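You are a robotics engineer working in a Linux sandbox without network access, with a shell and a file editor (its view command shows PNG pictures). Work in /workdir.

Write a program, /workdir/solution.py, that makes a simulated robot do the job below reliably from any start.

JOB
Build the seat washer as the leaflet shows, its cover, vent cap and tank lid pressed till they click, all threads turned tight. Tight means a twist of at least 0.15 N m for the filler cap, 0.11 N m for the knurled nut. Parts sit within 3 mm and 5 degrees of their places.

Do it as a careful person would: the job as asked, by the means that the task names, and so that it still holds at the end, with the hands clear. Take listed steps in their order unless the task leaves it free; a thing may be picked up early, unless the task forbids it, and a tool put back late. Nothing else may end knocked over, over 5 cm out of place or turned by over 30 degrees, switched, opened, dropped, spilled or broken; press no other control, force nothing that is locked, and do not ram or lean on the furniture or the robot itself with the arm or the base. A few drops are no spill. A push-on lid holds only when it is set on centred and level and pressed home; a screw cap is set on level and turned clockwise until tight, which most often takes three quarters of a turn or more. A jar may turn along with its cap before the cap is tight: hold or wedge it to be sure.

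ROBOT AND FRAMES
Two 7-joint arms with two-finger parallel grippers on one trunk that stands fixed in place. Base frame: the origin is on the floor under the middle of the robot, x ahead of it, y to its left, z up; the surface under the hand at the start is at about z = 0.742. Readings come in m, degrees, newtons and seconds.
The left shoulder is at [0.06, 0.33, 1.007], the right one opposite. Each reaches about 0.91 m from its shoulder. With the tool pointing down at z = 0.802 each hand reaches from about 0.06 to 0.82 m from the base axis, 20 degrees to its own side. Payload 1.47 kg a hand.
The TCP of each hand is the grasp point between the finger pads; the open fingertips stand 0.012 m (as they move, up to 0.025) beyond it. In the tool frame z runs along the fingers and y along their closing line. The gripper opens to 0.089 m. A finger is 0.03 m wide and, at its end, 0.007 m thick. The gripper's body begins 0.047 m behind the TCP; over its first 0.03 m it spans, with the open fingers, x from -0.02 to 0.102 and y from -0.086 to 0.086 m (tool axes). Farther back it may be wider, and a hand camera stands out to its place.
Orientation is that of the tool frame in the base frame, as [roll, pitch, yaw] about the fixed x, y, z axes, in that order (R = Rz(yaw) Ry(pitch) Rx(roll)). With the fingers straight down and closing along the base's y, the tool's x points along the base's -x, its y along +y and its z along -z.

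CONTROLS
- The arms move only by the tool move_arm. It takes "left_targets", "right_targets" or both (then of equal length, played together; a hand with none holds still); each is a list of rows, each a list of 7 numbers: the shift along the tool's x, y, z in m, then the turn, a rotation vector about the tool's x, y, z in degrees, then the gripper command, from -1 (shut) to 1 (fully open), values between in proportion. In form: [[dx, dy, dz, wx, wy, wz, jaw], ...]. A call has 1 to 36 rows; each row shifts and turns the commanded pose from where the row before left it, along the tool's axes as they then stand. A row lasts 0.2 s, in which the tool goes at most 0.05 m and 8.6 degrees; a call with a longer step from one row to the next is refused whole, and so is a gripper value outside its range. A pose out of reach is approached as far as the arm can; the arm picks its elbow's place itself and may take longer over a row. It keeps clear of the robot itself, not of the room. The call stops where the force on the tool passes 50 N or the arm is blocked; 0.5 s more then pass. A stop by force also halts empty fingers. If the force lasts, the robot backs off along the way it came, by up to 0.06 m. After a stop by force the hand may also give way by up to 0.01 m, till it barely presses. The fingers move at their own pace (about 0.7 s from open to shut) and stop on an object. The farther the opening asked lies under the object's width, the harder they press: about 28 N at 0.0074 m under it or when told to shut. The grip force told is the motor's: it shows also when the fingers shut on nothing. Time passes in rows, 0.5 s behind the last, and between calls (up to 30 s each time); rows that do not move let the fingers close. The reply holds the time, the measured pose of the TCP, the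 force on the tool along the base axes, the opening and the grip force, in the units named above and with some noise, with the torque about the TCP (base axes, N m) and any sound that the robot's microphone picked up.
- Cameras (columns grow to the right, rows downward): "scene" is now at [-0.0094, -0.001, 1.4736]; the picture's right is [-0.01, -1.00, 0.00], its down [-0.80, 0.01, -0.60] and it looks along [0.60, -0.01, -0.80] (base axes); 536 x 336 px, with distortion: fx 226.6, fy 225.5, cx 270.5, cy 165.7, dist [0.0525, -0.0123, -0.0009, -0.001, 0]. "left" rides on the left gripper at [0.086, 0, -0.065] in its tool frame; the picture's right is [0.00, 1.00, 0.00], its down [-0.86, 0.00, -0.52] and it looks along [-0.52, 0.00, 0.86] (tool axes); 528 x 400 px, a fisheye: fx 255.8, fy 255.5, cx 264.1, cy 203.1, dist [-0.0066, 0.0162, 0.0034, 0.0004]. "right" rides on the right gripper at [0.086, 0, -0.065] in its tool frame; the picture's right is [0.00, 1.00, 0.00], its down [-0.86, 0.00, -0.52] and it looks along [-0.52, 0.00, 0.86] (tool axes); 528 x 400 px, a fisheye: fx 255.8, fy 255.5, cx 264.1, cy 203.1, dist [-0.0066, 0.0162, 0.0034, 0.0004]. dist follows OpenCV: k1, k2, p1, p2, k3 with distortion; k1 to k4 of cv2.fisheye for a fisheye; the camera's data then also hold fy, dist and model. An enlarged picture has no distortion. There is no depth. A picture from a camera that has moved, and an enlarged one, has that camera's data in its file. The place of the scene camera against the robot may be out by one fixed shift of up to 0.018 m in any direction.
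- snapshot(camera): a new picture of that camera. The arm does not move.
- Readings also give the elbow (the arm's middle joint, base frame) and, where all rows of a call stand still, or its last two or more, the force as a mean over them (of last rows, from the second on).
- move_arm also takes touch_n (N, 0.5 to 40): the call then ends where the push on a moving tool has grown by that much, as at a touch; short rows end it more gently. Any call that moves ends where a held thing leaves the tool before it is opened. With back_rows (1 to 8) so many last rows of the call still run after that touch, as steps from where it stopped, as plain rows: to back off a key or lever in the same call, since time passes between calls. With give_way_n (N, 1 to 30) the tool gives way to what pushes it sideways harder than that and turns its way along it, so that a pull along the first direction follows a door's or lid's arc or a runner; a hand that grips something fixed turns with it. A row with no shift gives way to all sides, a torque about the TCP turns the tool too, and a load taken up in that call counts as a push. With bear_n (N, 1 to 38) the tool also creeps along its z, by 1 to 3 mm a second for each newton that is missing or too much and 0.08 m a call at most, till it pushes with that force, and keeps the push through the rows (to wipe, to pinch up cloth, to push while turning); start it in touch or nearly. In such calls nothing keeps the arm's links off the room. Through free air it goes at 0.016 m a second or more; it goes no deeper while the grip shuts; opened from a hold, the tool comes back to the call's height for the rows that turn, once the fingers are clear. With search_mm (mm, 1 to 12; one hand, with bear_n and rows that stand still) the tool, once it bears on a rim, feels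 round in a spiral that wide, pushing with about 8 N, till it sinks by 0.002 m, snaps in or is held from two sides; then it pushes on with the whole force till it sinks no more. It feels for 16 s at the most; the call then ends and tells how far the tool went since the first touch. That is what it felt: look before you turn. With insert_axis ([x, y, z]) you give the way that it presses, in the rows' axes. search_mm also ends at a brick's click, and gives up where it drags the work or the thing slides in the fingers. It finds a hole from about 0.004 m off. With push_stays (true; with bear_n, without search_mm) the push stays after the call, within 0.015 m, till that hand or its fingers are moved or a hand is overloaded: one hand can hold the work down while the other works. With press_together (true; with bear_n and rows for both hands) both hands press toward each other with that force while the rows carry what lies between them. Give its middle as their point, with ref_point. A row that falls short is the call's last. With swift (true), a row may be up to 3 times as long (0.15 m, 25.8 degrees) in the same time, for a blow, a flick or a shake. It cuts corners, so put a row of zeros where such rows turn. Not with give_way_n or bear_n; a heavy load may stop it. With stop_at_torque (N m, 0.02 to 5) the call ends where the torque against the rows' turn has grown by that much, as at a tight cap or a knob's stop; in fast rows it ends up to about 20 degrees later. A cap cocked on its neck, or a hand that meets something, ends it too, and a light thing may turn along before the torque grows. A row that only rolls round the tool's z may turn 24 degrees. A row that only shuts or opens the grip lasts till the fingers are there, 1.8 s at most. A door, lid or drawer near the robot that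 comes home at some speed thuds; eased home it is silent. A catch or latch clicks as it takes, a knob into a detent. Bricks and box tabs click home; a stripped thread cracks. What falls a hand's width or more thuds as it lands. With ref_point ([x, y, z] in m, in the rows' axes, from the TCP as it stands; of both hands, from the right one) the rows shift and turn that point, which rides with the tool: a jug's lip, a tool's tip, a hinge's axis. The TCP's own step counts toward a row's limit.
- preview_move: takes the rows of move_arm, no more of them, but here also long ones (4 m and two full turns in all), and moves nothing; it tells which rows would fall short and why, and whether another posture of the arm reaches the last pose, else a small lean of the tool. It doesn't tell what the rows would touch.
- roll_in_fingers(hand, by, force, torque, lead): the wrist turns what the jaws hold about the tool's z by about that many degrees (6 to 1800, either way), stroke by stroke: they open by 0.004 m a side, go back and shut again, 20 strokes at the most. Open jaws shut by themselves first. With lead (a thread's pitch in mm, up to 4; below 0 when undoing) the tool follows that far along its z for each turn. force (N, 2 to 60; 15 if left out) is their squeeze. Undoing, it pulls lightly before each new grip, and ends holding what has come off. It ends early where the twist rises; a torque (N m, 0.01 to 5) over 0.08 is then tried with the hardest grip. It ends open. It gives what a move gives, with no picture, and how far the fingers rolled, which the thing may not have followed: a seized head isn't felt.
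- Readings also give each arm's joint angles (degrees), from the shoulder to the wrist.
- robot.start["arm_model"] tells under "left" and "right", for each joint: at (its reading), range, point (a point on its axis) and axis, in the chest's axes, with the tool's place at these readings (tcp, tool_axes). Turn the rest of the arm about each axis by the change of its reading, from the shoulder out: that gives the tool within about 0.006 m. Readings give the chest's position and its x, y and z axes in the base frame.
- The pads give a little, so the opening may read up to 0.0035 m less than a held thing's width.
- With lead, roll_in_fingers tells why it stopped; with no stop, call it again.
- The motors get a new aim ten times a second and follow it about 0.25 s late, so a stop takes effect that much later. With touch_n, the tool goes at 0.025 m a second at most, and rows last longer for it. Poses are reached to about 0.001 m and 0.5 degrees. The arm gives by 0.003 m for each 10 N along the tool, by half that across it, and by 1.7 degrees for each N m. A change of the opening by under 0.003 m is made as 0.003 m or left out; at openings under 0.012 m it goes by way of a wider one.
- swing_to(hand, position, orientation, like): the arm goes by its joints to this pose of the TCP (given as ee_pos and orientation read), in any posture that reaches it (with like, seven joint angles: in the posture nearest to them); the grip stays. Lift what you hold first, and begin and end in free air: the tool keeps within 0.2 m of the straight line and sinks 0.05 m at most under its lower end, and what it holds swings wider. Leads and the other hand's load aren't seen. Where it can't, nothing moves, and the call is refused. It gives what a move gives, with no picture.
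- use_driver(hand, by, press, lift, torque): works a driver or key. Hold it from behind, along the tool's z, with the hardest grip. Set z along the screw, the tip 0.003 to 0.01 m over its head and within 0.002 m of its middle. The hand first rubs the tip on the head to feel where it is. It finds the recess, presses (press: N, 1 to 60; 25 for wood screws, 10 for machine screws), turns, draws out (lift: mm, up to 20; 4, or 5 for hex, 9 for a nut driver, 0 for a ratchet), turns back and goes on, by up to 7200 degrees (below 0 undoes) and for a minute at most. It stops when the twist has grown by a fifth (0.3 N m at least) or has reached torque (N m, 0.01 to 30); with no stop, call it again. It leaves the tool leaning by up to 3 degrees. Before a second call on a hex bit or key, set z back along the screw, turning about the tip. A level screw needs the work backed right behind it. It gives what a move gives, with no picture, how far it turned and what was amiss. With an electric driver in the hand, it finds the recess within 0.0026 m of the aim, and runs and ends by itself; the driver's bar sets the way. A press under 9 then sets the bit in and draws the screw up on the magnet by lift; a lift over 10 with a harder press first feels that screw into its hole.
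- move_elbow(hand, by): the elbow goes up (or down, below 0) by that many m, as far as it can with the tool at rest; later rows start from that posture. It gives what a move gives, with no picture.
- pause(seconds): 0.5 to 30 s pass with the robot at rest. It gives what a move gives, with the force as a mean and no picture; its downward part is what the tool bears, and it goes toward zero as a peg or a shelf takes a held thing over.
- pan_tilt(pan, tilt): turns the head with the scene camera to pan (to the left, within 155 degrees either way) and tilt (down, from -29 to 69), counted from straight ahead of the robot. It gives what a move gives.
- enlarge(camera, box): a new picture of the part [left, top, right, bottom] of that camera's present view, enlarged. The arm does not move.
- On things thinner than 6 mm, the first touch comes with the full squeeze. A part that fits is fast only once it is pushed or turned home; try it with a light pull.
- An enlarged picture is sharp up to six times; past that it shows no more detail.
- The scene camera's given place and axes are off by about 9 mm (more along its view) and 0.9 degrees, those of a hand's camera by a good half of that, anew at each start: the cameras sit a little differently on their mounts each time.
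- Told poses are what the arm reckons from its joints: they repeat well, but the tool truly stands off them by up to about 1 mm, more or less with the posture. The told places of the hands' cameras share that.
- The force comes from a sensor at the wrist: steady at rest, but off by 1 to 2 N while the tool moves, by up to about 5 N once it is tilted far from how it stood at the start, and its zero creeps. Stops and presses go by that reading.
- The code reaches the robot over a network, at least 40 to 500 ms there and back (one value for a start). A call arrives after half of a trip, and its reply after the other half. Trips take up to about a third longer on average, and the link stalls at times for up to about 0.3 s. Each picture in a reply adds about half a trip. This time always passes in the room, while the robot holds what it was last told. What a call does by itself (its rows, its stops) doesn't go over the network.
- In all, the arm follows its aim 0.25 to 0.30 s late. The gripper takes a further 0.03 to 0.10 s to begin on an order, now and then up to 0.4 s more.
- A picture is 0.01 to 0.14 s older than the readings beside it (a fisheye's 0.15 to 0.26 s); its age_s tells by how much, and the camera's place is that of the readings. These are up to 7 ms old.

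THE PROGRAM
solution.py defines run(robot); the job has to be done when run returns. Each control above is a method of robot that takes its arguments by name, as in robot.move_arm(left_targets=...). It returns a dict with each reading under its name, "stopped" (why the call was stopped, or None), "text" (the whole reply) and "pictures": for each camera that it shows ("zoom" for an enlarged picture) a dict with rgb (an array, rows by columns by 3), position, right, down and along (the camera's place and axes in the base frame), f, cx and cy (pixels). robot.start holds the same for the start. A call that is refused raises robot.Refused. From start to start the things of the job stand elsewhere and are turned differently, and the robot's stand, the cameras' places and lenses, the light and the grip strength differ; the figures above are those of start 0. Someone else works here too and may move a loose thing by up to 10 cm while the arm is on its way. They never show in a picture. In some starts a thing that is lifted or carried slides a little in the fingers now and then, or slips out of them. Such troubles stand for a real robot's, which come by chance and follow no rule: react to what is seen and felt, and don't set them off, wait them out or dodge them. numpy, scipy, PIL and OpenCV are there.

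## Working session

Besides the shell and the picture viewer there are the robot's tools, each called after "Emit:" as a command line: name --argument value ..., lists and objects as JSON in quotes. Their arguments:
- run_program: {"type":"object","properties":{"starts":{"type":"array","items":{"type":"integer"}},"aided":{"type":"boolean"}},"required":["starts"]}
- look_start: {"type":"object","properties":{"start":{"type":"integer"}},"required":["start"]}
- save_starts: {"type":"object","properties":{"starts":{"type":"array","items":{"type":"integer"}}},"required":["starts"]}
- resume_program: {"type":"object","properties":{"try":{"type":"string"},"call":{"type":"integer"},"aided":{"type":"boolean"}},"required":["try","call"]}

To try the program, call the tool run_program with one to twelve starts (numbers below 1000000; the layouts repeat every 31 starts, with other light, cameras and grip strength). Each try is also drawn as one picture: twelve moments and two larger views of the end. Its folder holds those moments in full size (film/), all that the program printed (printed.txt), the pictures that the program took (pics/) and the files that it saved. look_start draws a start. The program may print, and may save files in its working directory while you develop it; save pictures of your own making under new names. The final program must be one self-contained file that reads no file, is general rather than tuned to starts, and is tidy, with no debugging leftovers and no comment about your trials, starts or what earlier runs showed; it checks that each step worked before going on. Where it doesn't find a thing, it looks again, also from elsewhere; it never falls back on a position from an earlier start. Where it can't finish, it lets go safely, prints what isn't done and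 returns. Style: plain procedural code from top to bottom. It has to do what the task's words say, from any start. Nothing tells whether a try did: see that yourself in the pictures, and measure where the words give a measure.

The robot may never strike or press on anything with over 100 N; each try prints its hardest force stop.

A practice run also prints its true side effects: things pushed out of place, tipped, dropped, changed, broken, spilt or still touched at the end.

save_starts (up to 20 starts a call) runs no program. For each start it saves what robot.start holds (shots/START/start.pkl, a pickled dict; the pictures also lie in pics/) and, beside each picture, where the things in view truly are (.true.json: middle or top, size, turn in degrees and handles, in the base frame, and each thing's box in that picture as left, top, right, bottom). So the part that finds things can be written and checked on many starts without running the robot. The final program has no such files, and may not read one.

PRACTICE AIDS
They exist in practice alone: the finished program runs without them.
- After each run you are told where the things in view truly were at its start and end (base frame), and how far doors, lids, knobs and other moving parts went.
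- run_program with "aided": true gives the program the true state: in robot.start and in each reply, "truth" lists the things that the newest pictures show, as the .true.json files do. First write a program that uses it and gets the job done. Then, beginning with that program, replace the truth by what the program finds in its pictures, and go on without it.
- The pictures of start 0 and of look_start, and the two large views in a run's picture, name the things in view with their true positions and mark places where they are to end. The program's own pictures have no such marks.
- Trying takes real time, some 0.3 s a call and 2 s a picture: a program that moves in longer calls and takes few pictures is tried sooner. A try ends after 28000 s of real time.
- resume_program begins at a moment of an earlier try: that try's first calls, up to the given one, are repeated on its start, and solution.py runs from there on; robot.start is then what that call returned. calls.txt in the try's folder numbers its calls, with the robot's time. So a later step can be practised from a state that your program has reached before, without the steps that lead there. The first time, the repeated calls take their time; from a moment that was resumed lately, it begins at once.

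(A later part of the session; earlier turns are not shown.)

View /workdir/v.png

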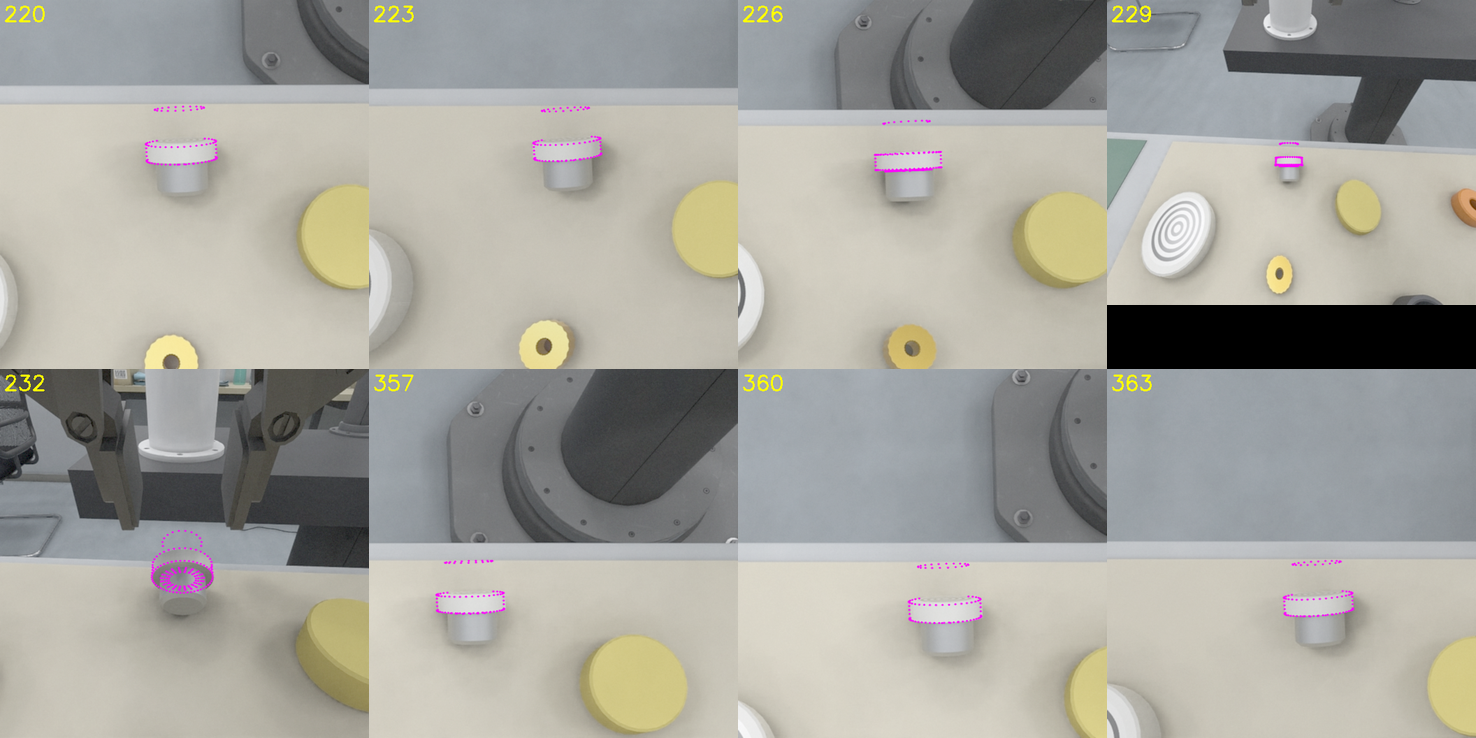

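```bash
cd /workdir; ls; wc -l src/*; cat build.py; cat ed.py
```

```text
ba.py
ba2.py
bench_c,d,e.pkl
bench_cur,a,b.pkl
bench_f.pkl
bench_g.pkl
bench_h,i.pkl
bench_off.pkl
bs.sh
build.py
bundle.py
cal0.npy
ctx.py
dev.py
drops.py
dv.py
e.py
e1.py
e10.py
e2.py
e3.py
e4.py
e40.py
e41.py
e42.py
e43.py
e44.py
e45.py
e46.py
e47.py
e48.py
e49.py
e5.py
e6.py
e7.py
e8.py
e9.py
ed.py
edge0.py
fitbase.py
fitbase2.py
fitfinger.py
fitparts.py
lg.py
lib0.py
mont.py
o1.txt
o2.txt
o3.txt
pics
rollcal.pkl
rollcal.py
runs
scalecheck.py
seg.py
shots
solution.py
sp.py
src
src_034
src_035
src_037
src_038
start0
t1.py
t10.py
t11.py
t12.py
t13.py
t14.py
t15.py
t16.py
t17.py
t18.py
t19.py
t2.py
t20.py
t21.py
t22.py
t23.py
t24.py
t25.py
t26.py
t27.py
t28.py
t29.py
t3.py
t30.py
t31.py
t32.py
t33.py
t34.py
t35.py
t36.py
t37.py
t38.py
t39.py
t4.py
t40.py
t41.py
t42.py
t43.py
t44.py
t45.py
t46.py
t47.py
t48.py
t49.py
t5.py
t50.py
t51.py
t52.py
t53.py
t54.py
t55.py
t56.py
t6.py
t7.py
t8.py
t9.py
v.png
v1.png
v2.png
var.py
x1.py
x2.py
x3.py
x4.py
x6.py
xlib.py
  126 src/a_geometry.py
  141 src/b_models.py
   23 src/b_steps.py
  184 src/c_vision.py
  227 src/d_motion.py
  123 src/e_looking.py
  337 src/e_survey.py
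  173 src/f_planning.py
  149 src/f_rescue.py
  277 src/g_handling.py
  154 src/h_threads.py
   76 src/i_main.py
 1990 total
"""build.py [exp.py|-] [run_dir tag]   (no arguments: the final program)"""
import glob,sys,base64,pickle
src='\n\n'.join(open(f).read().rstrip('\n')+'\n' for f in sorted(glob.glob('/workdir/src/[a-z]_*.py')))
if len(sys.argv)>1:
    st=None
    if len(sys.argv)>3:
        raw=open(f'/workdir/runs/{sys.argv[2]}/state_{sys.argv[3]}.pkl','rb').read();d=pickle.loads(raw);d['calls']=int(sys.argv[4]) if len(sys.argv)>4 else d['calls'];raw=pickle.dumps(d);st=base64.b64encode(raw).decode();print('resume at call',pickle.loads(raw)['calls'])
    src+='\nRESUME=%r\n'%st+open('/workdir/dev.py').read()
    if sys.argv[1]!='-': src+=open(sys.argv[1]).read()
else:
    src=''.join(l for l in src.splitlines(True) if 'if DEBUG:' not in l)
compile(src,'solution.py','exec');open('/workdir/solution.py','w').write(src);print(src.count('\n'),'lines')
def sub(f,a,b):
    f='/workdir/src/'+[x for x in __import__('os').listdir('/workdir/src') if x.startswith(f)][0]
    s=open(f).read();assert s.count(a)==1,(f,a,s.count(a));open(f,'w').write(s.replace(a,b))
def redef(f,name,new):
    import re
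    f='/workdir/src/'+[x for x in __import__('os').listdir('/workdir/src') if x.startswith(f)][0]
    s=open(f).read();m=re.search(r'^def %s\(.*?(?=^\S|\Z)'%name,s,re.S|re.M);assert m,name
    tail=m.group(0)[len(m.group(0).rstrip('\n')):]
    open(f,'w').write(s[:m.start()]+(new.strip('\n')+tail if new else '')+s[m.end():])
```

```bash
cd /workdir; cat src/a_geometry* src/b_models* src/b_steps*
```

```text
"""Builds the seat washer in the order of its leaflet.

Every part has a small model of solids, edges and colours. The hand cameras are
first calibrated on their own fingers, then the models are matched to pictures
to find the parts, to see how a part sits in the fingers and where it must go.
Lengths are in mm and angles in degrees; a pose is a 4 x 4 matrix.
"""
from collections import namedtuple
from itertools import product

import cv2
import numpy as np
from scipy.spatial.transform import Rotation

X, Y, Z = np.eye(3)
FLOOR = 742   # the height of the table


# ---------------------------------------------------------------- poses

def shift(x=0.0, y=0.0, z=0.0):
    pose = np.eye(4)
    pose[:3, 3] = x, y, z
    return pose


def turn(vector, about=(0, 0, 0)):
    """A turn by a rotation vector about a point."""
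    pose = np.eye(4)
    pose[:3, :3] = Rotation.from_rotvec(vector, degrees=True).as_matrix()
    pose[:3, 3] = about - pose[:3, :3] @ about
    return pose


def inverse(pose):
    return np.linalg.inv(pose)


def carry(pose, points):
    return np.asarray(points, float) @ pose[:3, :3].T + pose[:3, 3]


def turn_of(pose):
    return Rotation.from_matrix(pose[:3, :3]).as_rotvec(degrees=True)


def unit(vector):
    return vector / (np.linalg.norm(vector, axis=-1, keepdims=True) + 1e-12)


def wrap(angle):
    return (angle + 180) % 360 - 180


def bearing(vector):
    return np.degrees(np.arctan2(vector[1], vector[0]))


def angle_between(a, b):
    return np.degrees(np.arccos(np.clip(unit(a) @ unit(b), -1, 1)))


def lean_of(pose):
    return angle_between(pose[:3, 2], Z)


def lying(pose):
    return lean_of(pose) > 30


def levelled(pose):
    """The pose with its z axis set upright."""
    return shift(*pose[:3, 3]) @ turn(Z * bearing(pose[:3, 0]))


# ---------------------------------------------------------------- shapes

def tube(radius, low, high, wall=999, at=(0, 0)):
    return [1, *at, radius, radius, low, high, wall]


def block(half_x, half_y, low, high, wall=999, at=(0, 0)):
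    return [0, *at, half_x, half_y, low, high, wall]


def distance(solids, points):
    """Signed distance of points from a union of tubes and blocks."""
    is_round, x, y, half_x, half_y, low, high, wall = np.asarray(solids, float).T
    dx = np.abs(points[..., :1] - x)
    dy = np.abs(points[..., 1:2] - y)
    side = np.where(is_round > 0, np.hypot(dx, dy) - half_x, corner(dx - half_x, dy - half_y))
    side = np.maximum(side, -side - wall)
    return corner(side, np.maximum(low - points[..., 2:], points[..., 2:] - high)).min(-1)


def corner(a, b):
    return np.hypot(np.maximum(a, 0), np.maximum(b, 0)) + np.minimum(np.maximum(a, b), 0)


def ring(radius, z, count=36, at=(0, 0)):
    """Edge samples, each a point and the edge's direction there."""
    a = (np.arange(count) + 0.5) * 2 * np.pi / count
    return np.c_[at[0] + radius * np.cos(a), at[1] + radius * np.sin(a), np.full(count, z),
                 -np.sin(a), np.cos(a), np.zeros(count)]


def line(a, b, count):
    a, b = np.array(a, float), np.array(b, float)
    share = np.linspace(0, 1, count + 2)[1:-1, None]
    return np.c_[a + share * (b - a), np.tile(unit(b - a), (count, 1))]


def oblong(half_x, half_y, z, count=10, at=(0, 0), cut=0):
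    x, y = at
    sides = []
    for s in (-1, 1):
        sides.append(line((x - half_x + cut, y + s * half_y, z), (x + half_x - cut, y + s * half_y, z), count))
        sides.append(line((x + s * half_x, y - half_y + cut, z), (x + s * half_x, y + half_y - cut, z), count))
    return np.vstack(sides)


def posts(half_x, half_y, low, high, count=6):
    return np.vstack([line((s * half_x, t * half_y, low), (s * half_x, t * half_y, high), count)
                      for s in (-1, 1) for t in (-1, 1)])


# ---------------------------------------------------------------- the parts
# A part's frame has its origin in the middle of its foot and z up. "walls" are
# round walls (radius, low, high and, if off the axis, x and y), whose outline depends on the point of view.

def shape(solids, edges, walls=()):
    solids, walls = np.array(solids, float), [(*wall, 0, 0)[:5] for wall in walls]
    return {"solids": solids, "edges": np.vstack(edges), "walls": walls, "height": solids[:, 6].max(),
            "radius": np.where(solids[:, 0] > 0, solids[:, 3] + np.hypot(solids[:, 1], solids[:, 2]),
                               np.hypot(*(np.abs(solids[:, 1:3]) + solids[:, 3:5]).T)).max()}


def span(model):
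    """The radius of a ball round a shape's middle that holds all of it."""
    return np.hypot(model["radius"], np.abs(model["solids"][:, 5:7] - model["height"] / 2).max())


def lowest(model, pose):
    return carry(pose, model["edges"][:, :3])[:, 2].min()


def bulk_of(kind):
    """The middle of a part's bulk."""
    return Z * {"motor": 27, "clean": 47, "lid": 9.5}.get(kind, SHAPES[kind]["height"] / 2)


def turned_over(kind, pose):
    return pose @ turn(Y * 180, bulk_of(kind))


def right_way_up(kind, pose):
    """The same pose with the upper end for the top, if the part has no top or bottom."""
    return turned_over(kind, pose) if kind in EITHER_WAY and pose[2, 2] < 0 else pose


def joined(parts):
    """One shape made of several, each given with the place of its foot; all but the first lend it few edge samples."""
    strides = [1] + [max(len(model["edges"]) // 50, 1) for model, _ in parts[1:]]
    return shape(np.vstack([model["solids"] + (0, x, y, 0, 0, z, z, 0) for model, (x, y, z) in parts]),
                 [model["edges"][::stride] + (*place, 0, 0, 0) for (model, place), stride in zip(parts, strides)],
                 [np.add(wall, (0, z, z, x, y)) for model, (x, y, z) in parts for wall in model["walls"]])


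CLEAN_SIDE, DIRTY_SIDE, HOLDER, SWITCH = (-94, 0), (94, 0), (0, -52), (0, 50)
POCKETS = (CLEAN_SIDE, DIRTY_SIDE)
OBLONG = ("clean", "waste", "lid", "nozzle")    # the other parts are round
EITHER_WAY = ("seal", "nut", "foam", "float")   # these have no top or bottom

SHAPES = {
    "base": shape(
        [block(135, 70, 0, 24), tube(25.1, 22, 48, 3), tube(14, 22, 45.5, 3.6, HOLDER), block(14, 9, 22, 30, at=SWITCH)]
        + [block(34, 51, 22, 48, 3.8, at) for at in POCKETS] + [tube(5, 22, 31.5, at=at) for at in POCKETS]
        + [block(30, 5, 22, 32, at=(at[0], y)) for at in POCKETS for y in (-42.4, 42.4)],
        [oblong(135, 69.8, 22.6, 14, cut=12), ring(22.7, 48.2), ring(24.95, 48.2),
         ring(10.3, 44.9, 20, HOLDER), ring(14, 46, 20, HOLDER)]
        + [oblong(30.1, 47.1, 48, 12, at) for at in POCKETS] + [oblong(33.9, 50.7, 48, 12, at) for at in POCKETS]
        + [ring(4.55, 31.6, 16, at) for at in POCKETS]),
    "seal": shape([tube(12.9, 0, 8.5, 7)], [ring(13, 8.4, 48), ring(5.9, 7.6), ring(13, 0.7)], [(13, 1, 8.4)]),
    "boot": shape([tube(21.3, 1.3, 36, 2.7), tube(19.7, 0, 4)],
                  [ring(21.4, 35.85, 60), ring(18.2, 34.9, 48), ring(21.4, 1.35, 48)], [(21.4, 2, 35)]),
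    "motor": shape([tube(16, 0, 2), tube(17.8, 1.9, 54), tube(6, 54, 56.5), tube(2.9, 56, 81)],
                   [ring(17.8, 52.6, 48), ring(6, 54.5, 20), ring(3, 79.7, 12), ring(17.85, 8, 48), ring(18, 2.1), ring(16, 0, 24)],
                   [(17.8, 2, 8), (17.7, 8, 52), (3, 58, 79)]),
    "impeller": shape([tube(23.4, 0, 12, 20)],
                      [ring(23.55, 12, 60), ring(11.9, 11.4), ring(8.1, 12, 24), ring(3.4, 11.6, 16), ring(23.55, 0.6),
                       ring(3.6, 0, 12)]),
    "nut": shape([tube(10.8, 0, 13, 7.4)], [ring(10.9, 13, 48), ring(3.4, 12.6, 24), ring(10.85, 0.4)], [(10.8, 0, 13)]),
    "cover": shape([tube(28.9, 0, 96.5, 3), tube(25.8, 96, 104, 3.5), tube(26, 92, 95)],
                   [ring(25.9, 104, 48), ring(22.6, 104, 48), ring(28.8, 96.2, 48), ring(28.6, 0.5, 48), ring(26, 0, 24)],
                   [(28.9, 1, 88), (28.9, 88, 96), (25.85, 98, 103.5)]),
    "foam": shape([tube(21.9, 0, 16.8), tube(20.6, 16, 18)], [ring(22, 16.8, 60), ring(22, 1.2)], [(22, 1, 16)]),
    "vent": shape([tube(29.4, 0, 22), tube(28.3, 21, 23)],
                  [ring(29.5, 22, 48), ring(29.5, 0), ring(26.3, 0)]
                  + [ring(r, 23.4, 20) for r in (21.1, 18.8, 15.8, 13.5, 10.55, 8.25)], [(29.55, 1, 22)]),
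    "clean": shape([block(29.2, 46.2, 0, 94.4), tube(16, 94, 114, 4)],
                   [oblong(29.2, 46.15, 94.1, 12, cut=3), oblong(29, 46.15, 1.2, 6, cut=3), posts(29, 45.7, 2, 93),
                    ring(16.05, 114.2), ring(12, 113.2), ring(16.1, 96.8)], [(16.1, 97, 114)]),
    "strainer": shape([tube(10.6, 0, 15), tube(15.4, 15, 22.4), tube(14.8, 22, 23)],
                      [ring(15.5, 22.4, 48), ring(15.5, 15), ring(10.9, 0, 20)] + [ring(r, 23.2, 20) for r in (11, 9.8, 8.25, 7.05)],
                      [(15.4, 15, 22)]),
    "cap": shape([tube(20.8, 0.8, 23), tube(20, 0, 24)],
                 [ring(19.8, 24, 24), ring(20.95, 22.7, 60), ring(20.8, 0.6, 60), ring(20, 0, 24), ring(16.6, 0)], [(20.9, 1, 23)]),
    "waste": shape([block(29.2, 46.2, 0, 96, 2.8), tube(6.7, 0, 69), tube(4.5, 69, 87)],
                   [oblong(29.2, 46.2, 95.9, 12), oblong(26.3, 43.4, 96, 8), oblong(29.1, 46.1, 0.5, 6),
                    oblong(29.2, 46.2, 3.4, 8), posts(29.15, 46.1, 2, 95), ring(4.5, 87, 16)], [(4.5, 70, 86)]),
    "float": shape([tube(14.9, 0, 18, 9.7)], [ring(15, 17.85, 48), ring(5.2, 16.9), ring(15, 1.2)], [(15, 0, 18)]),
    "lid": shape([block(26, 43, 0, 7), block(29, 45.6, 7, 11.1), block(7.6, 25.4, 11, 26.3)],
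                 [oblong(29.35, 46.65, 10.1, 18, cut=2), oblong(7.55, 25.45, 26.3, 8, cut=2), oblong(8.2, 26.35, 12, 6, cut=2),
                  oblong(26, 43, 0, 3)]),
    "nozzle": shape([tube(9.5, 0, 45), block(18, 7.7, 45, 62), block(26.6, 7.7, 62, 79), block(25, 4.1, 79, 87.5)],
                    [oblong(25, 4, 87.7, 8), oblong(25.2, 4.3, 80.5, 8), oblong(26.9, 7.8, 78.1, 6, cut=2), ring(9.75, 0.5, 20)]
                    + [line((s * 9.8, t * 7.7, 45), (s * 27, t * 7.7, 72.4), 6) for s in (-1, 1) for t in (-1, 1)],
                    [(9.7, 1, 40)]),
    "stand": shape([tube(22.2, 0, 5), tube(15, 5, 26.5, 4.5)], [ring(22.2, 4.7), ring(15, 26.4), ring(10.5, 26.4)],
                   [(15, 6, 26)]),
}


# ---------------------------------------------------------------- the hand

FULLY_OPEN = 88.8
CAMERA_MOUNT = np.array([[0, -0.8558, -0.5173, 86.3], [1, 0, 0, 0], [0, -0.5173, 0.8558, -64.4], [0, 0, 0, 1]])
FINGER_OFFSET = shift(-0.18, 0.15, -1.1) @ turn((0, 0.3, 0.14))   # where the fingers' outline lies against the tool


def fingertip(gap):
    """How far the fingertips stand beyond the TCP; the linkage swings them out as they close."""
    return np.sqrt(55 ** 2 - (gap / 2 - 9) ** 2) - 29.9


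def hand_shape(gap):
    """The fingers and the body as the hand's own camera sees them."""
    tip, edges = fingertip(gap), []
    solids = [block(20, 50, -120, -47), block(37, 50, -300, -77), block(13, 18, -110, -73, at=(-41, 0))]
    for s in (-1, 1):
        pad = s * gap / 2
        solids += [block(15.5, 3.5, tip - 38, tip, at=(0, pad + s * 3.5)),
                   block(7, 4, tip - 38, tip - 8, at=(0, pad + s * 10.5)),
                   block(15, 18, tip - 70, tip - 35, at=(0, pad + s * 18))]
        edges += [line((14.32, pad + s * 3, tip), (14.32, pad + s * 6.5, tip), 8),
                  line((15.65, pad + s * 7.03, tip - 2), (15.65, pad + s * 7.03, tip - 13), 10),
                  line((12, pad, tip - 1), (-12, pad, tip - 1), 12),
                  line((-14.38, pad, tip - 3.5), (-14.38, pad, tip - 31.5), 12)]
        if gap < 30:
            edges += [line((6.73, pad + s * 14.29, tip - 10.5), (6.73, pad + s * 14.29, tip - 23.5), 8),
                      line((13.37, pad + s * 0.2, tip - 1), (13.37, pad + s * 1.6, tip - 1), 3)]
    return shape(solids, edges)


def hand_balls(gap):
    """Balls (x, y, z, radius) that fill the hand: fingers, linkage, body, wrist and camera."""
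    tip, balls = fingertip(gap), []
    for s in (-1, 1):
        pad = s * gap / 2
        balls += [(x, pad + s * 3.5, tip - z, 3.5) for x in (-12.5, -4, 4, 12.5) for z in (3.5, 14, 26)]
        balls += [(x, pad + s * 10, tip - z, 4.5) for x in (-3, 3) for z in (13, 25)]
        balls += [(x, pad + s * y, tip - z, r) for x in (-7, 7) for y, z, r in ((9, 41, 9), (19, 52, 10), (30, 62, 12))]
        balls += [(x, s * y, -62, 15) for x in (-6, 6) for y in (12, 36)] + [(0, s * 13, -110, 38)]
    balls += [(0, 0, -150, 42), (0, 0, -195, 44), (0, 0, -247, 62), (88, 0, -68, 19), (60, 0, -90, 10), (-41, 0, -88, 19)]
    return np.array(balls)


# ---------------------------------------------------------------- the leaflet
# Each step: the part, what it sits on, its place there, how far above that place it first meets
# anything and how far above it comes to rest, the push that gets it there, and how it is made fast.

Step = namedtuple("Step", "name parent place entry rest push fastening")
STEPS = [
    Step("first seal", "base", (*CLEAN_SIDE, 24), 8, 0, 6, None),
    Step("second seal", "base", (*DIRTY_SIDE, 24), 8, 0, 6, None),
    Step("boot", "base", (0, 0, 24), 26, 0, 8, None),
    Step("motor", "boot", (0, 0, 4.2), 32, 0, 10, None),
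    Step("impeller", "motor", (0, 0, 57.9), 24, 0, 8, None),
    Step("nut", "motor", (0, 0, 69.8), 12, 5.7, 4, "thread"),
    Step("cover", "base", (0, 0, 24), 86, 1.5, 10, "click"),
    Step("foam", "cover", (0, 0, 96), 7, 0, 4, None),
    Step("vent", "cover", (0, 0, 96.3), 18, 1.5, 10, "click"),
    Step("clean", "base", (*CLEAN_SIDE, 32.7), 16, 0, 10, None),
    Step("strainer", "clean", (0, 0, 99), 15, 0, 5, None),
    Step("cap", "clean", (0, 0, 102), 21, 9, 5, "thread"),
    Step("waste", "base", (*DIRTY_SIDE, 32.7), 16, 0, 10, None),
    Step("float", "waste", (0, 0, 66), 31, 0, 4, None),
    Step("lid", "waste", (0, 0, 90), 7, 1, 10, "click"),
    Step("nozzle", "base", (*HOLDER, 24), 23, 0, 8, None),
]
```

```bash
cd /workdir; cat src/c_vision* src/d_motion*
```

```text
# ---------------------------------------------------------------- matching models to pictures
# A picture is an enlarged (pinhole) view with the camera's pose and the hand it rides on.

def pixels(picture, points):
    local = carry(inverse(picture["camera"]), points)
    return local[..., :2] / np.maximum(local[..., 2:], 1.0) * picture["f"] + picture["centre"]


def sample(image, at):
    at = np.asarray(at, np.float32)
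    flat = at.reshape(-1, at.shape[-2], 2)
    found = [cv2.remap(image, flat[k:k + 30000], None, cv2.INTER_LINEAR, borderMode=cv2.BORDER_REPLICATE)
             for k in range(0, len(flat), 30000)]
    return np.concatenate(found).reshape(at.shape[:-1] + image.shape[2:])


def in_frame(picture, at):
    return ((at > 3) & (at < np.array(picture["rgb"].shape[1::-1]) - 4)).all(-1)


def pixels_per_mm(picture, point):
    return picture["f"] / max(carry(inverse(picture["camera"]), point)[2], 30)


def develop(picture):
    """Adds a smoothed copy with the shadows lifted, and its level of noise."""
    tone = cv2.GaussianBlur(16 * np.sqrt(picture["rgb"].astype(np.float32) + 8), (0, 0), 0.8)
    noise = np.median(np.linalg.norm(np.diff(tone, axis=1), axis=2))
    return dict(picture, tone=tone, noise=max(noise, 0.6), fields={})


def unhidden(points, eye, model, pose, margin):
    """Which points are seen from the eye past a body, found by marching along the lines of sight."""
    points, eye = carry(inverse(pose), points), carry(inverse(pose), eye)
    ray, length = unit(eye - points), np.linalg.norm(eye - points, axis=1)
    to_middle = Z * model["height"] / 2 - points
    nearest = np.clip((to_middle * ray).sum(1), 0, length)
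    size = span(model)
    live = np.flatnonzero(np.linalg.norm(to_middle - nearest[:, None] * ray, axis=1) < size)
    seen, gone = np.ones(len(points), bool), np.full(len(points), 0.8)
    for _ in range(45):
        if not len(live):
            break
        gap = distance(model["solids"], points[live] + ray[live] * gone[live, None])
        seen[live[gap < margin]] = False
        gone[live] += np.maximum(gap, 0.7)
        live = live[(gap >= margin) & (gone[live] < np.minimum(length[live] - 20, nearest[live] + size))]
    return seen


def outline(picture, model, pose, others):
    """The model's edge samples that the picture should show."""
    eye = picture["camera"][:3, 3]
    edges = [model["edges"]]
    for radius, low, high, x, y in model["walls"]:
        local = carry(inverse(pose), eye) - (x, y, 0)
        if np.hypot(*local[:2]) > 1.5 * radius:
            for s in (-1, 1):
                a = np.arctan2(local[1], local[0]) + s * np.arccos(radius / np.hypot(*local[:2]))
                foot = radius * np.array([np.cos(a), np.sin(a), 0]) + (x, y, 0)
                edges.append(line(foot + Z * low, foot + Z * high, int(np.clip((high - low) / 3, 3, 20))))
    edges = np.vstack(edges)
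    edges = edges[in_frame(picture, pixels(picture, carry(pose, edges[:, :3])))]
    if others is None:
        return edges
    edges = edges[unhidden(carry(pose, edges[:, :3]), eye, model, pose, -0.35)]
    for body, place in [(hand_shape(picture["gap"]), picture["tool"] @ FINGER_OFFSET), *others]:
        edges = edges[unhidden(carry(pose, edges[:, :3]), eye, body, place, -0.1)]
    return edges


def edge_normals(picture, pose, edges):
    at = pixels(picture, carry(pose, edges[:, :3]))
    along = unit(pixels(picture, carry(pose, edges[:, :3] + 0.1 * edges[:, 3:])) - at)
    return at, along[:, ::-1] * (1, -1)


def edge_field(picture, level):
    """The direction of edges (as a doubled angle) in the picture made smaller by 2 ** (level / 2).

    If the picture has a gate, only edges beside it count.
    """
    if level not in picture["fields"]:
        factor = 2 ** (-level / 2)
        small = cv2.resize(picture["tone"], None, fx=factor, fy=factor, interpolation=cv2.INTER_AREA)
        dx, dy = cv2.Sobel(small, -1, 1, 0) / 8, cv2.Sobel(small, -1, 0, 1) / 8
        xx, yy, xy = (dx * dx).sum(2), (dy * dy).sum(2), (dx * dy).sum(2)
        field = np.dstack([xx - yy, 2 * xy]) / (xx + yy + 25 + 4 * np.median(xx + yy))[..., None]
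        field[[0, -1]], field[:, [0, -1]] = 0, 0
        if "gate" in picture:
            field *= cv2.dilate(cv2.resize(picture["gate"], field.shape[1::-1], interpolation=cv2.INTER_AREA), None)[..., None]
        picture["fields"][level] = cv2.GaussianBlur(field, (0, 0), 0.7), factor
    return picture["fields"][level]


def sweep(pictures, model, poses, shifts, step, others=()):
    """Tries each pose with each shift and returns the one whose edges run most like the pictures', with its score."""
    best = (0, poses[0])
    for pose in poses:
        total, count = np.zeros(len(shifts)), 1
        for picture in pictures:
            edges = outline(picture, model, pose, others)
            if len(edges) < 8:
                continue
            cell = step * pixels_per_mm(picture, carry(pose, Z * model["height"]))
            field, factor = edge_field(picture, max(0, int(round(2 * np.log2(cell / 1.3)))))
            at, normal = edge_normals(picture, pose, edges)
            apart = np.unique(np.round(at / cell / 1.5) @ (1, 4096), return_index=True)[1]
            wanted = np.c_[normal[:, 0] ** 2 - normal[:, 1] ** 2, 2 * normal[:, 0] * normal[:, 1]][apart]
            points, moves = carry(inverse(picture["camera"]) @ pose, edges[apart, :3]), shifts @ picture["camera"][:3, :3]
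            x, y, z = (np.add.outer(moves[:, k], points[:, k], dtype=np.float32) for k in range(3))
            zoom, centre = np.float32(picture["f"] * factor) / z, np.float32((picture["centre"] + 0.5) * factor - 0.5)
            found = cv2.remap(field, x * zoom + centre[0], y * zoom + centre[1], cv2.INTER_LINEAR)
            total += found.reshape(len(shifts), -1) @ np.float32(wanted.ravel())
            count += len(apart)
        if total.max() / np.sqrt(count) > best[0]:
            best = (total.max() / np.sqrt(count), shift(*shifts[total.argmax()]) @ pose)
    return best


def grid(step, *spans):
    """Shifts on a grid; each span is a direction and how far to go along it either way."""
    shifts = np.zeros((1, 3))
    for direction, reach in spans:
        count = int(np.ceil(reach / step))
        shifts = (shifts[:, None] + np.arange(-count, count + 1)[:, None] * step * direction).reshape(-1, 3)
    return shifts


def nearest_edges(picture, at, normal, window):
    """For each sample: how far along its normal the likeliest edge lies, in pixels, and its strength."""
    steps = np.arange(-np.ceil(window) - 1, np.ceil(window) + 1.1, 0.5)
    spots = at[:, None] + normal[:, None] * steps[:, None]
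    along = normal[:, None, ::-1] * (1, -1)
    profile = sum(sample(picture["tone"], spots + k * along) for k in (-1.2, 0, 1.2)) / 3
    slope, steps = np.linalg.norm(profile[:, 2:] - profile[:, :-2], axis=2), steps[1:-1]
    peaks = (slope[:, 1:-1] > slope[:, :-2]) & (slope[:, 1:-1] >= slope[:, 2:])
    merit = peaks * np.minimum(slope[:, 1:-1], 25) ** 0.7 * np.exp(-1.5 * (steps[1:-1] / window) ** 2)
    rows, k = np.arange(len(at)), merit.argmax(1) + 1
    before, top, after = slope[rows, k - 1], slope[rows, k], slope[rows, k + 1]
    between = 0.25 * (before - after) / np.minimum(before - 2 * top + after, -1e-6)
    return steps[k] + np.clip(between, -0.25, 0.25), top * (merit.max(1) > 0) / picture["noise"]


def refine(views, pose, slack, others=(), axes=np.eye(3), expected=None, windows=(1.5, 1.0, 0.6, 0.4, 0.4)):
    """Fits a pose to the edges in views, which are pairs of a picture and a model.

    slack tells how far the pose may stray from the expected one: three shifts along
    the axes and three turns about them. Returns the pose, the share of the model's
    edges that were found, and how many were in view.
    """
    expected = pose if expected is None else expected
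    middle = Z * views[0][1]["height"] * 0.7
    share, count = 0.0, 0
    for window in windows:
        pivot, rows, found = carry(pose, middle), [], []
        for picture, model in views:
            edges = outline(picture, model, pose, others)
            if not len(edges):
                continue
            scale = pixels_per_mm(picture, pivot)
            at, normal = edge_normals(picture, pose, edges)
            miss, strength = nearest_edges(picture, at, normal, max(window * scale, 1.5))
            points = carry(pose, edges[:, :3])
            moves = [np.broadcast_to(a, points.shape) for a in axes.T] + [np.cross(np.radians(a), points - pivot) for a in axes.T]
            slopes = np.array([((pixels(picture, points + 0.01 * m) - at) * normal).sum(1) * 100 for m in moves]).T
            scatter = np.hypot(0.3, 0.1 * scale)
            rows.append(np.c_[slopes / scatter, miss / scatter, np.clip((strength - 1.5) / 3, 0, 1)])
            found.append((strength > 2.2) & (np.abs(miss) < 2.5 * scatter))
        if not rows:
            return pose, 0.0, 0
        rows, found = np.vstack(rows), np.concatenate(found)
        share, count = found.mean(), len(found)
        slopes, miss, trust = rows[:, :6], rows[:, 6], rows[:, 7] * min(1, 60 / count)
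        strayed = np.r_[(pivot - carry(expected, middle)) @ axes, turn_of(pose @ inverse(expected)) @ axes]
        stiffness, change = 1 / np.square(slack), np.zeros(6)
        for _ in range(6):
            weight = trust / (1 + ((miss - slopes @ change) / (1 + 2 * window)) ** 2) ** 2
            change = np.linalg.solve(slopes.T * weight @ slopes + np.diag(stiffness),
                                     slopes.T * weight @ miss - stiffness * strayed)
        pose = shift(*axes @ change[:3]) @ turn(axes @ change[3:], pivot) @ pose
    return pose, share, count


# ---------------------------------------------------------------- moving the arms

SIDE = {"left": 1, "right": -1}
HIGH = 250    # the height over the table at which an empty hand travels
OVER_ALL = 130   # the height at which it clears any loose part
now = {}      # the robot, its last reply, the cameras' mounts, the openings asked for, what is held, what is fast
things = {}   # name -> kind, pose and whether it has been fitted to the washer


class Trouble(Exception):
    """A step went wrong and has to be tried afresh."""


def call(control, **arguments):
    reply = getattr(now["robot"], control)(**arguments)
    if "clock" in reply:
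        now["reply"] = reply
    sounds = str(reply.get("heard") or "")
    now["catches"] += sounds.count("snap") - sounds.count("pop")
    if "snap" in sounds and now["step"] in CLICKS:
        now["fast"].add(now["step"])
    return reply


def aim(hand):
    """The pose that the hand was last told, which its rows count from; it follows that more truly than it reads."""
    told = now["told"].get(hand)
    return told if told is not None and miss(hand, told) < 1.6 else tool(hand)


def tool(hand):
    pose = shift(*np.array(now["reply"][hand + "_ee_pos"]) * 1000)
    pose[:3, :3] = Rotation.from_euler("xyz", now["reply"][hand + "_orientation"], degrees=True).as_matrix()
    return pose


def opening(hand):
    return now["reply"][hand + "_finger_gap"] * 1000


def shoulder(hand):
    return np.array([60, 330 * SIDE[hand], 1007])


def pointing(heading, tilt):
    """The fingers down with the camera toward the heading, and tilted to point that way."""
    return turn(Z * heading) @ turn(-Y * tilt) @ turn(X * 180)


def to_wrist(hand, poses):
    return poses[..., :3, 3] - 247 * poses[..., :3, 2] - shoulder(hand)


def outward(hand, poses):
    """The bearing of the wrist from the shoulder."""
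    return bearing(to_wrist(hand, poses).T)


def wrist_roll(hand, poses):
    """How far the hand is rolled from the middle of its range, where the camera faces outward."""
    return wrap(bearing(poses[..., :3, 1].T) + 90 - outward(hand, poses))


def spare_reach(hand, poses):
    along, wrist = poses[..., :3, 2], to_wrist(hand, poses)
    height = (wrist * along).sum(-1)
    return 648.9 - np.hypot(np.linalg.norm(wrist - height[..., None] * along, axis=-1) - 76, height)


def leaned(hand, pose):
    """The pose, leaned outward about the TCP as far as it takes to reach it."""
    axis = np.cross(unit((pose[:3, 3] - shoulder(hand)) * (1, 1, 0)), Z)
    for _ in range(40):
        if spare_reach(hand, pose) > 6:
            break
        pose = turn(axis, pose[:3, 3]) @ pose
    return pose


def roll_between(hand, start, end):
    """The turn about the upright from one pose to another, the way round that keeps the wrist off its stop."""
    roll = wrist_roll(hand, end) - wrist_roll(hand, start) + outward(hand, end) - outward(hand, start)
    return roll if abs(wrap(roll)) > 40 else wrap(roll)


def between(hand, start, end, share):
    roll = roll_between(hand, start, end)
    pose = turn(Z * roll * share) @ turn(turn_of(turn(-Z * roll) @ end @ inverse(start)) * share) @ start
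    pose[:3, 3] = start[:3, 3] + share * (end[:3, 3] - start[:3, 3])
    return pose


def way(hand, start, end, step, bend):
    """The poses of the rows from start to end, at most step and bend apart."""
    count = int(max(np.linalg.norm(end[:3, 3] - start[:3, 3]) / step, abs(roll_between(hand, start, end)) / bend)) + 1
    while True:
        poses = [start] + [leaned(hand, between(hand, start, end, k / count)) for k in range(1, count)] + [end]
        if count > 100 or all(np.linalg.norm(turn_of(b @ inverse(a))) < bend for a, b in zip(poses, poses[1:])):
            return poses[1:]
        count += 1


def row(hand, change=np.eye(4)):
    jaw = np.clip(2 * now["asked"][hand] / FULLY_OPEN - 1, -1, 1)
    return [float(value) for value in (*change[:3, 3] / 1000, *turn_of(change), jaw)]


def move(hand, *goals, step=45, bend=8.4, rest=0, **options):
    """Moves through the goals, then rests for some rows. Returns the reply."""
    poses = [aim(hand)]
    for goal in goals:
        poses += way(hand, poses[-1], goal, step, bend)
    rows = [row(hand, inverse(a) @ b) for a, b in zip(poses, poses[1:])] + [row(hand)] * rest
    for first in range(0, len(rows), 36):
        reply = call("move_arm", **{hand + "_targets": rows[first:first + 36]}, **options)
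        if reply["stopped"]:
            break
    now["told"][hand] = None if reply["stopped"] else poses[-1]
    return reply


def miss(hand, goal):
    """How far the tool is from the goal, counting a degree as a millimetre."""
    change = inverse(tool(hand)) @ goal
    return np.linalg.norm(np.r_[change[:3, 3], turn_of(change)])


def go(hand, *goals, step=45, within=2, **options):
    """Moves through free air and makes sure that the tool has come that near the last goal."""
    for _ in range(3):
        stopped = move(hand, *goals, step=step, rest=2, **options)["stopped"]
        if now["held"] and not holding(now["held"].hand, now["held"].pinch):
            raise Trouble("it slipped out of the fingers")
        if stopped and "left the tool" not in stopped:
            now["lost"] = "base"
            raise Trouble("the arm was stopped on its way")
        if not stopped:
            goals = goals[-1:]
            if miss(hand, goals[0]) < within:
                return
    if miss(hand, goals[-1]) > within + 2:
        raise Trouble("the arm can't reach there")


def lower(hand, *goals):
    """Lowers the open fingers, feeling for what might be in their way."""
    move(hand, *goals, step=5, rest=2, touch_n=5)
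    if miss(hand, goals[-1]) > 3:
        raise Trouble("the fingers met something")


def holding(hand, pinch):
    least = max(pinch.width - pinch.squeeze - 1, 0.65 * pinch.width - 2)
    return least < opening(hand) < pinch.width + 3 and now["reply"][hand + "_grasp_force"] > 0.5


def grip(hand, *gaps):
    """Sets the fingers to one opening after the other and lets them come to rest."""
    rows = []
    for now["asked"][hand] in gaps:
        rows += [row(hand)] * 2
    call("move_arm", **{hand + "_targets": rows + [row(hand)]})


def take_hold(hand, pinch, gently=True):
    """Shuts the fingers on something; gently, they first slow down just short of it."""
    gap = pinch.width - pinch.squeeze
    grip(hand, *([max(pinch.width + 2, 13), gap] if gently else [gap]))
    for _ in range(3):
        if now["reply"]["stopped"] or not holding(hand, pinch):   # they may not have come to rest yet
            grip(hand, gap)
    if not holding(hand, pinch):
        grip(hand, max(pinch.width, opening(hand)) + 8)
        raise Trouble("the fingers missed it")


def raised(pose, by):
    return shift(z=by) @ pose


def at_height(hand, pose, height):
    return leaned(hand, raised(pose, FLOOR + height - pose[2, 3]))


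def withdraw(hand):
    """Takes the empty hand straight up to where it can travel."""
    if tool(hand)[2, 3] < FLOOR + HIGH - 10:
        height = max(HIGH, tool(hand)[2, 3] - FLOOR + 60)
        go(hand, leaned(hand, raised(tool(hand), 60)), at_height(hand, tool(hand), height), within=20)


def swing_to(hand, pose):
    """Swings the hand by its joints to a pose, with the elbow up. Returns whether the arm found a way."""
    like = [-SIDE[hand] * outward(hand, pose), -10, 0, 100, 0, 60, SIDE[hand] * wrist_roll(hand, pose)]
    orientation = Rotation.from_matrix(pose[:3, :3]).as_euler("xyz", degrees=True)
    try:
        call("swing_to", hand=hand, position=(pose[:3, 3] / 1000).tolist(), orientation=orientation.tolist(),
             like=[float(angle) for angle in like])
    except now["robot"].Refused:
        return False
    now["told"][hand] = pose
    return True


def swing(hand, pose):
    """Takes the empty hand high over the table to a pose, if need be in several stages."""
    withdraw(hand)
    for share in (0.5, 0.35, 0.65, 0.2):
        if swing_to(hand, pose):
            return
        swing_to(hand, leaned(hand, between(hand, tool(hand), pose, share)))
    go(hand, pose)


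def park(hand):
    pose = shift(380, 500 * SIDE[hand], FLOOR + 300) @ pointing(0, 14)
    if miss(hand, pose) > 30:
        swing(hand, pose)


def other(hand):
    return "left" if hand == "right" else "right"


def take_turn(hand):
    """Gets the other hand out of this one's way."""
    park(other(hand))
```

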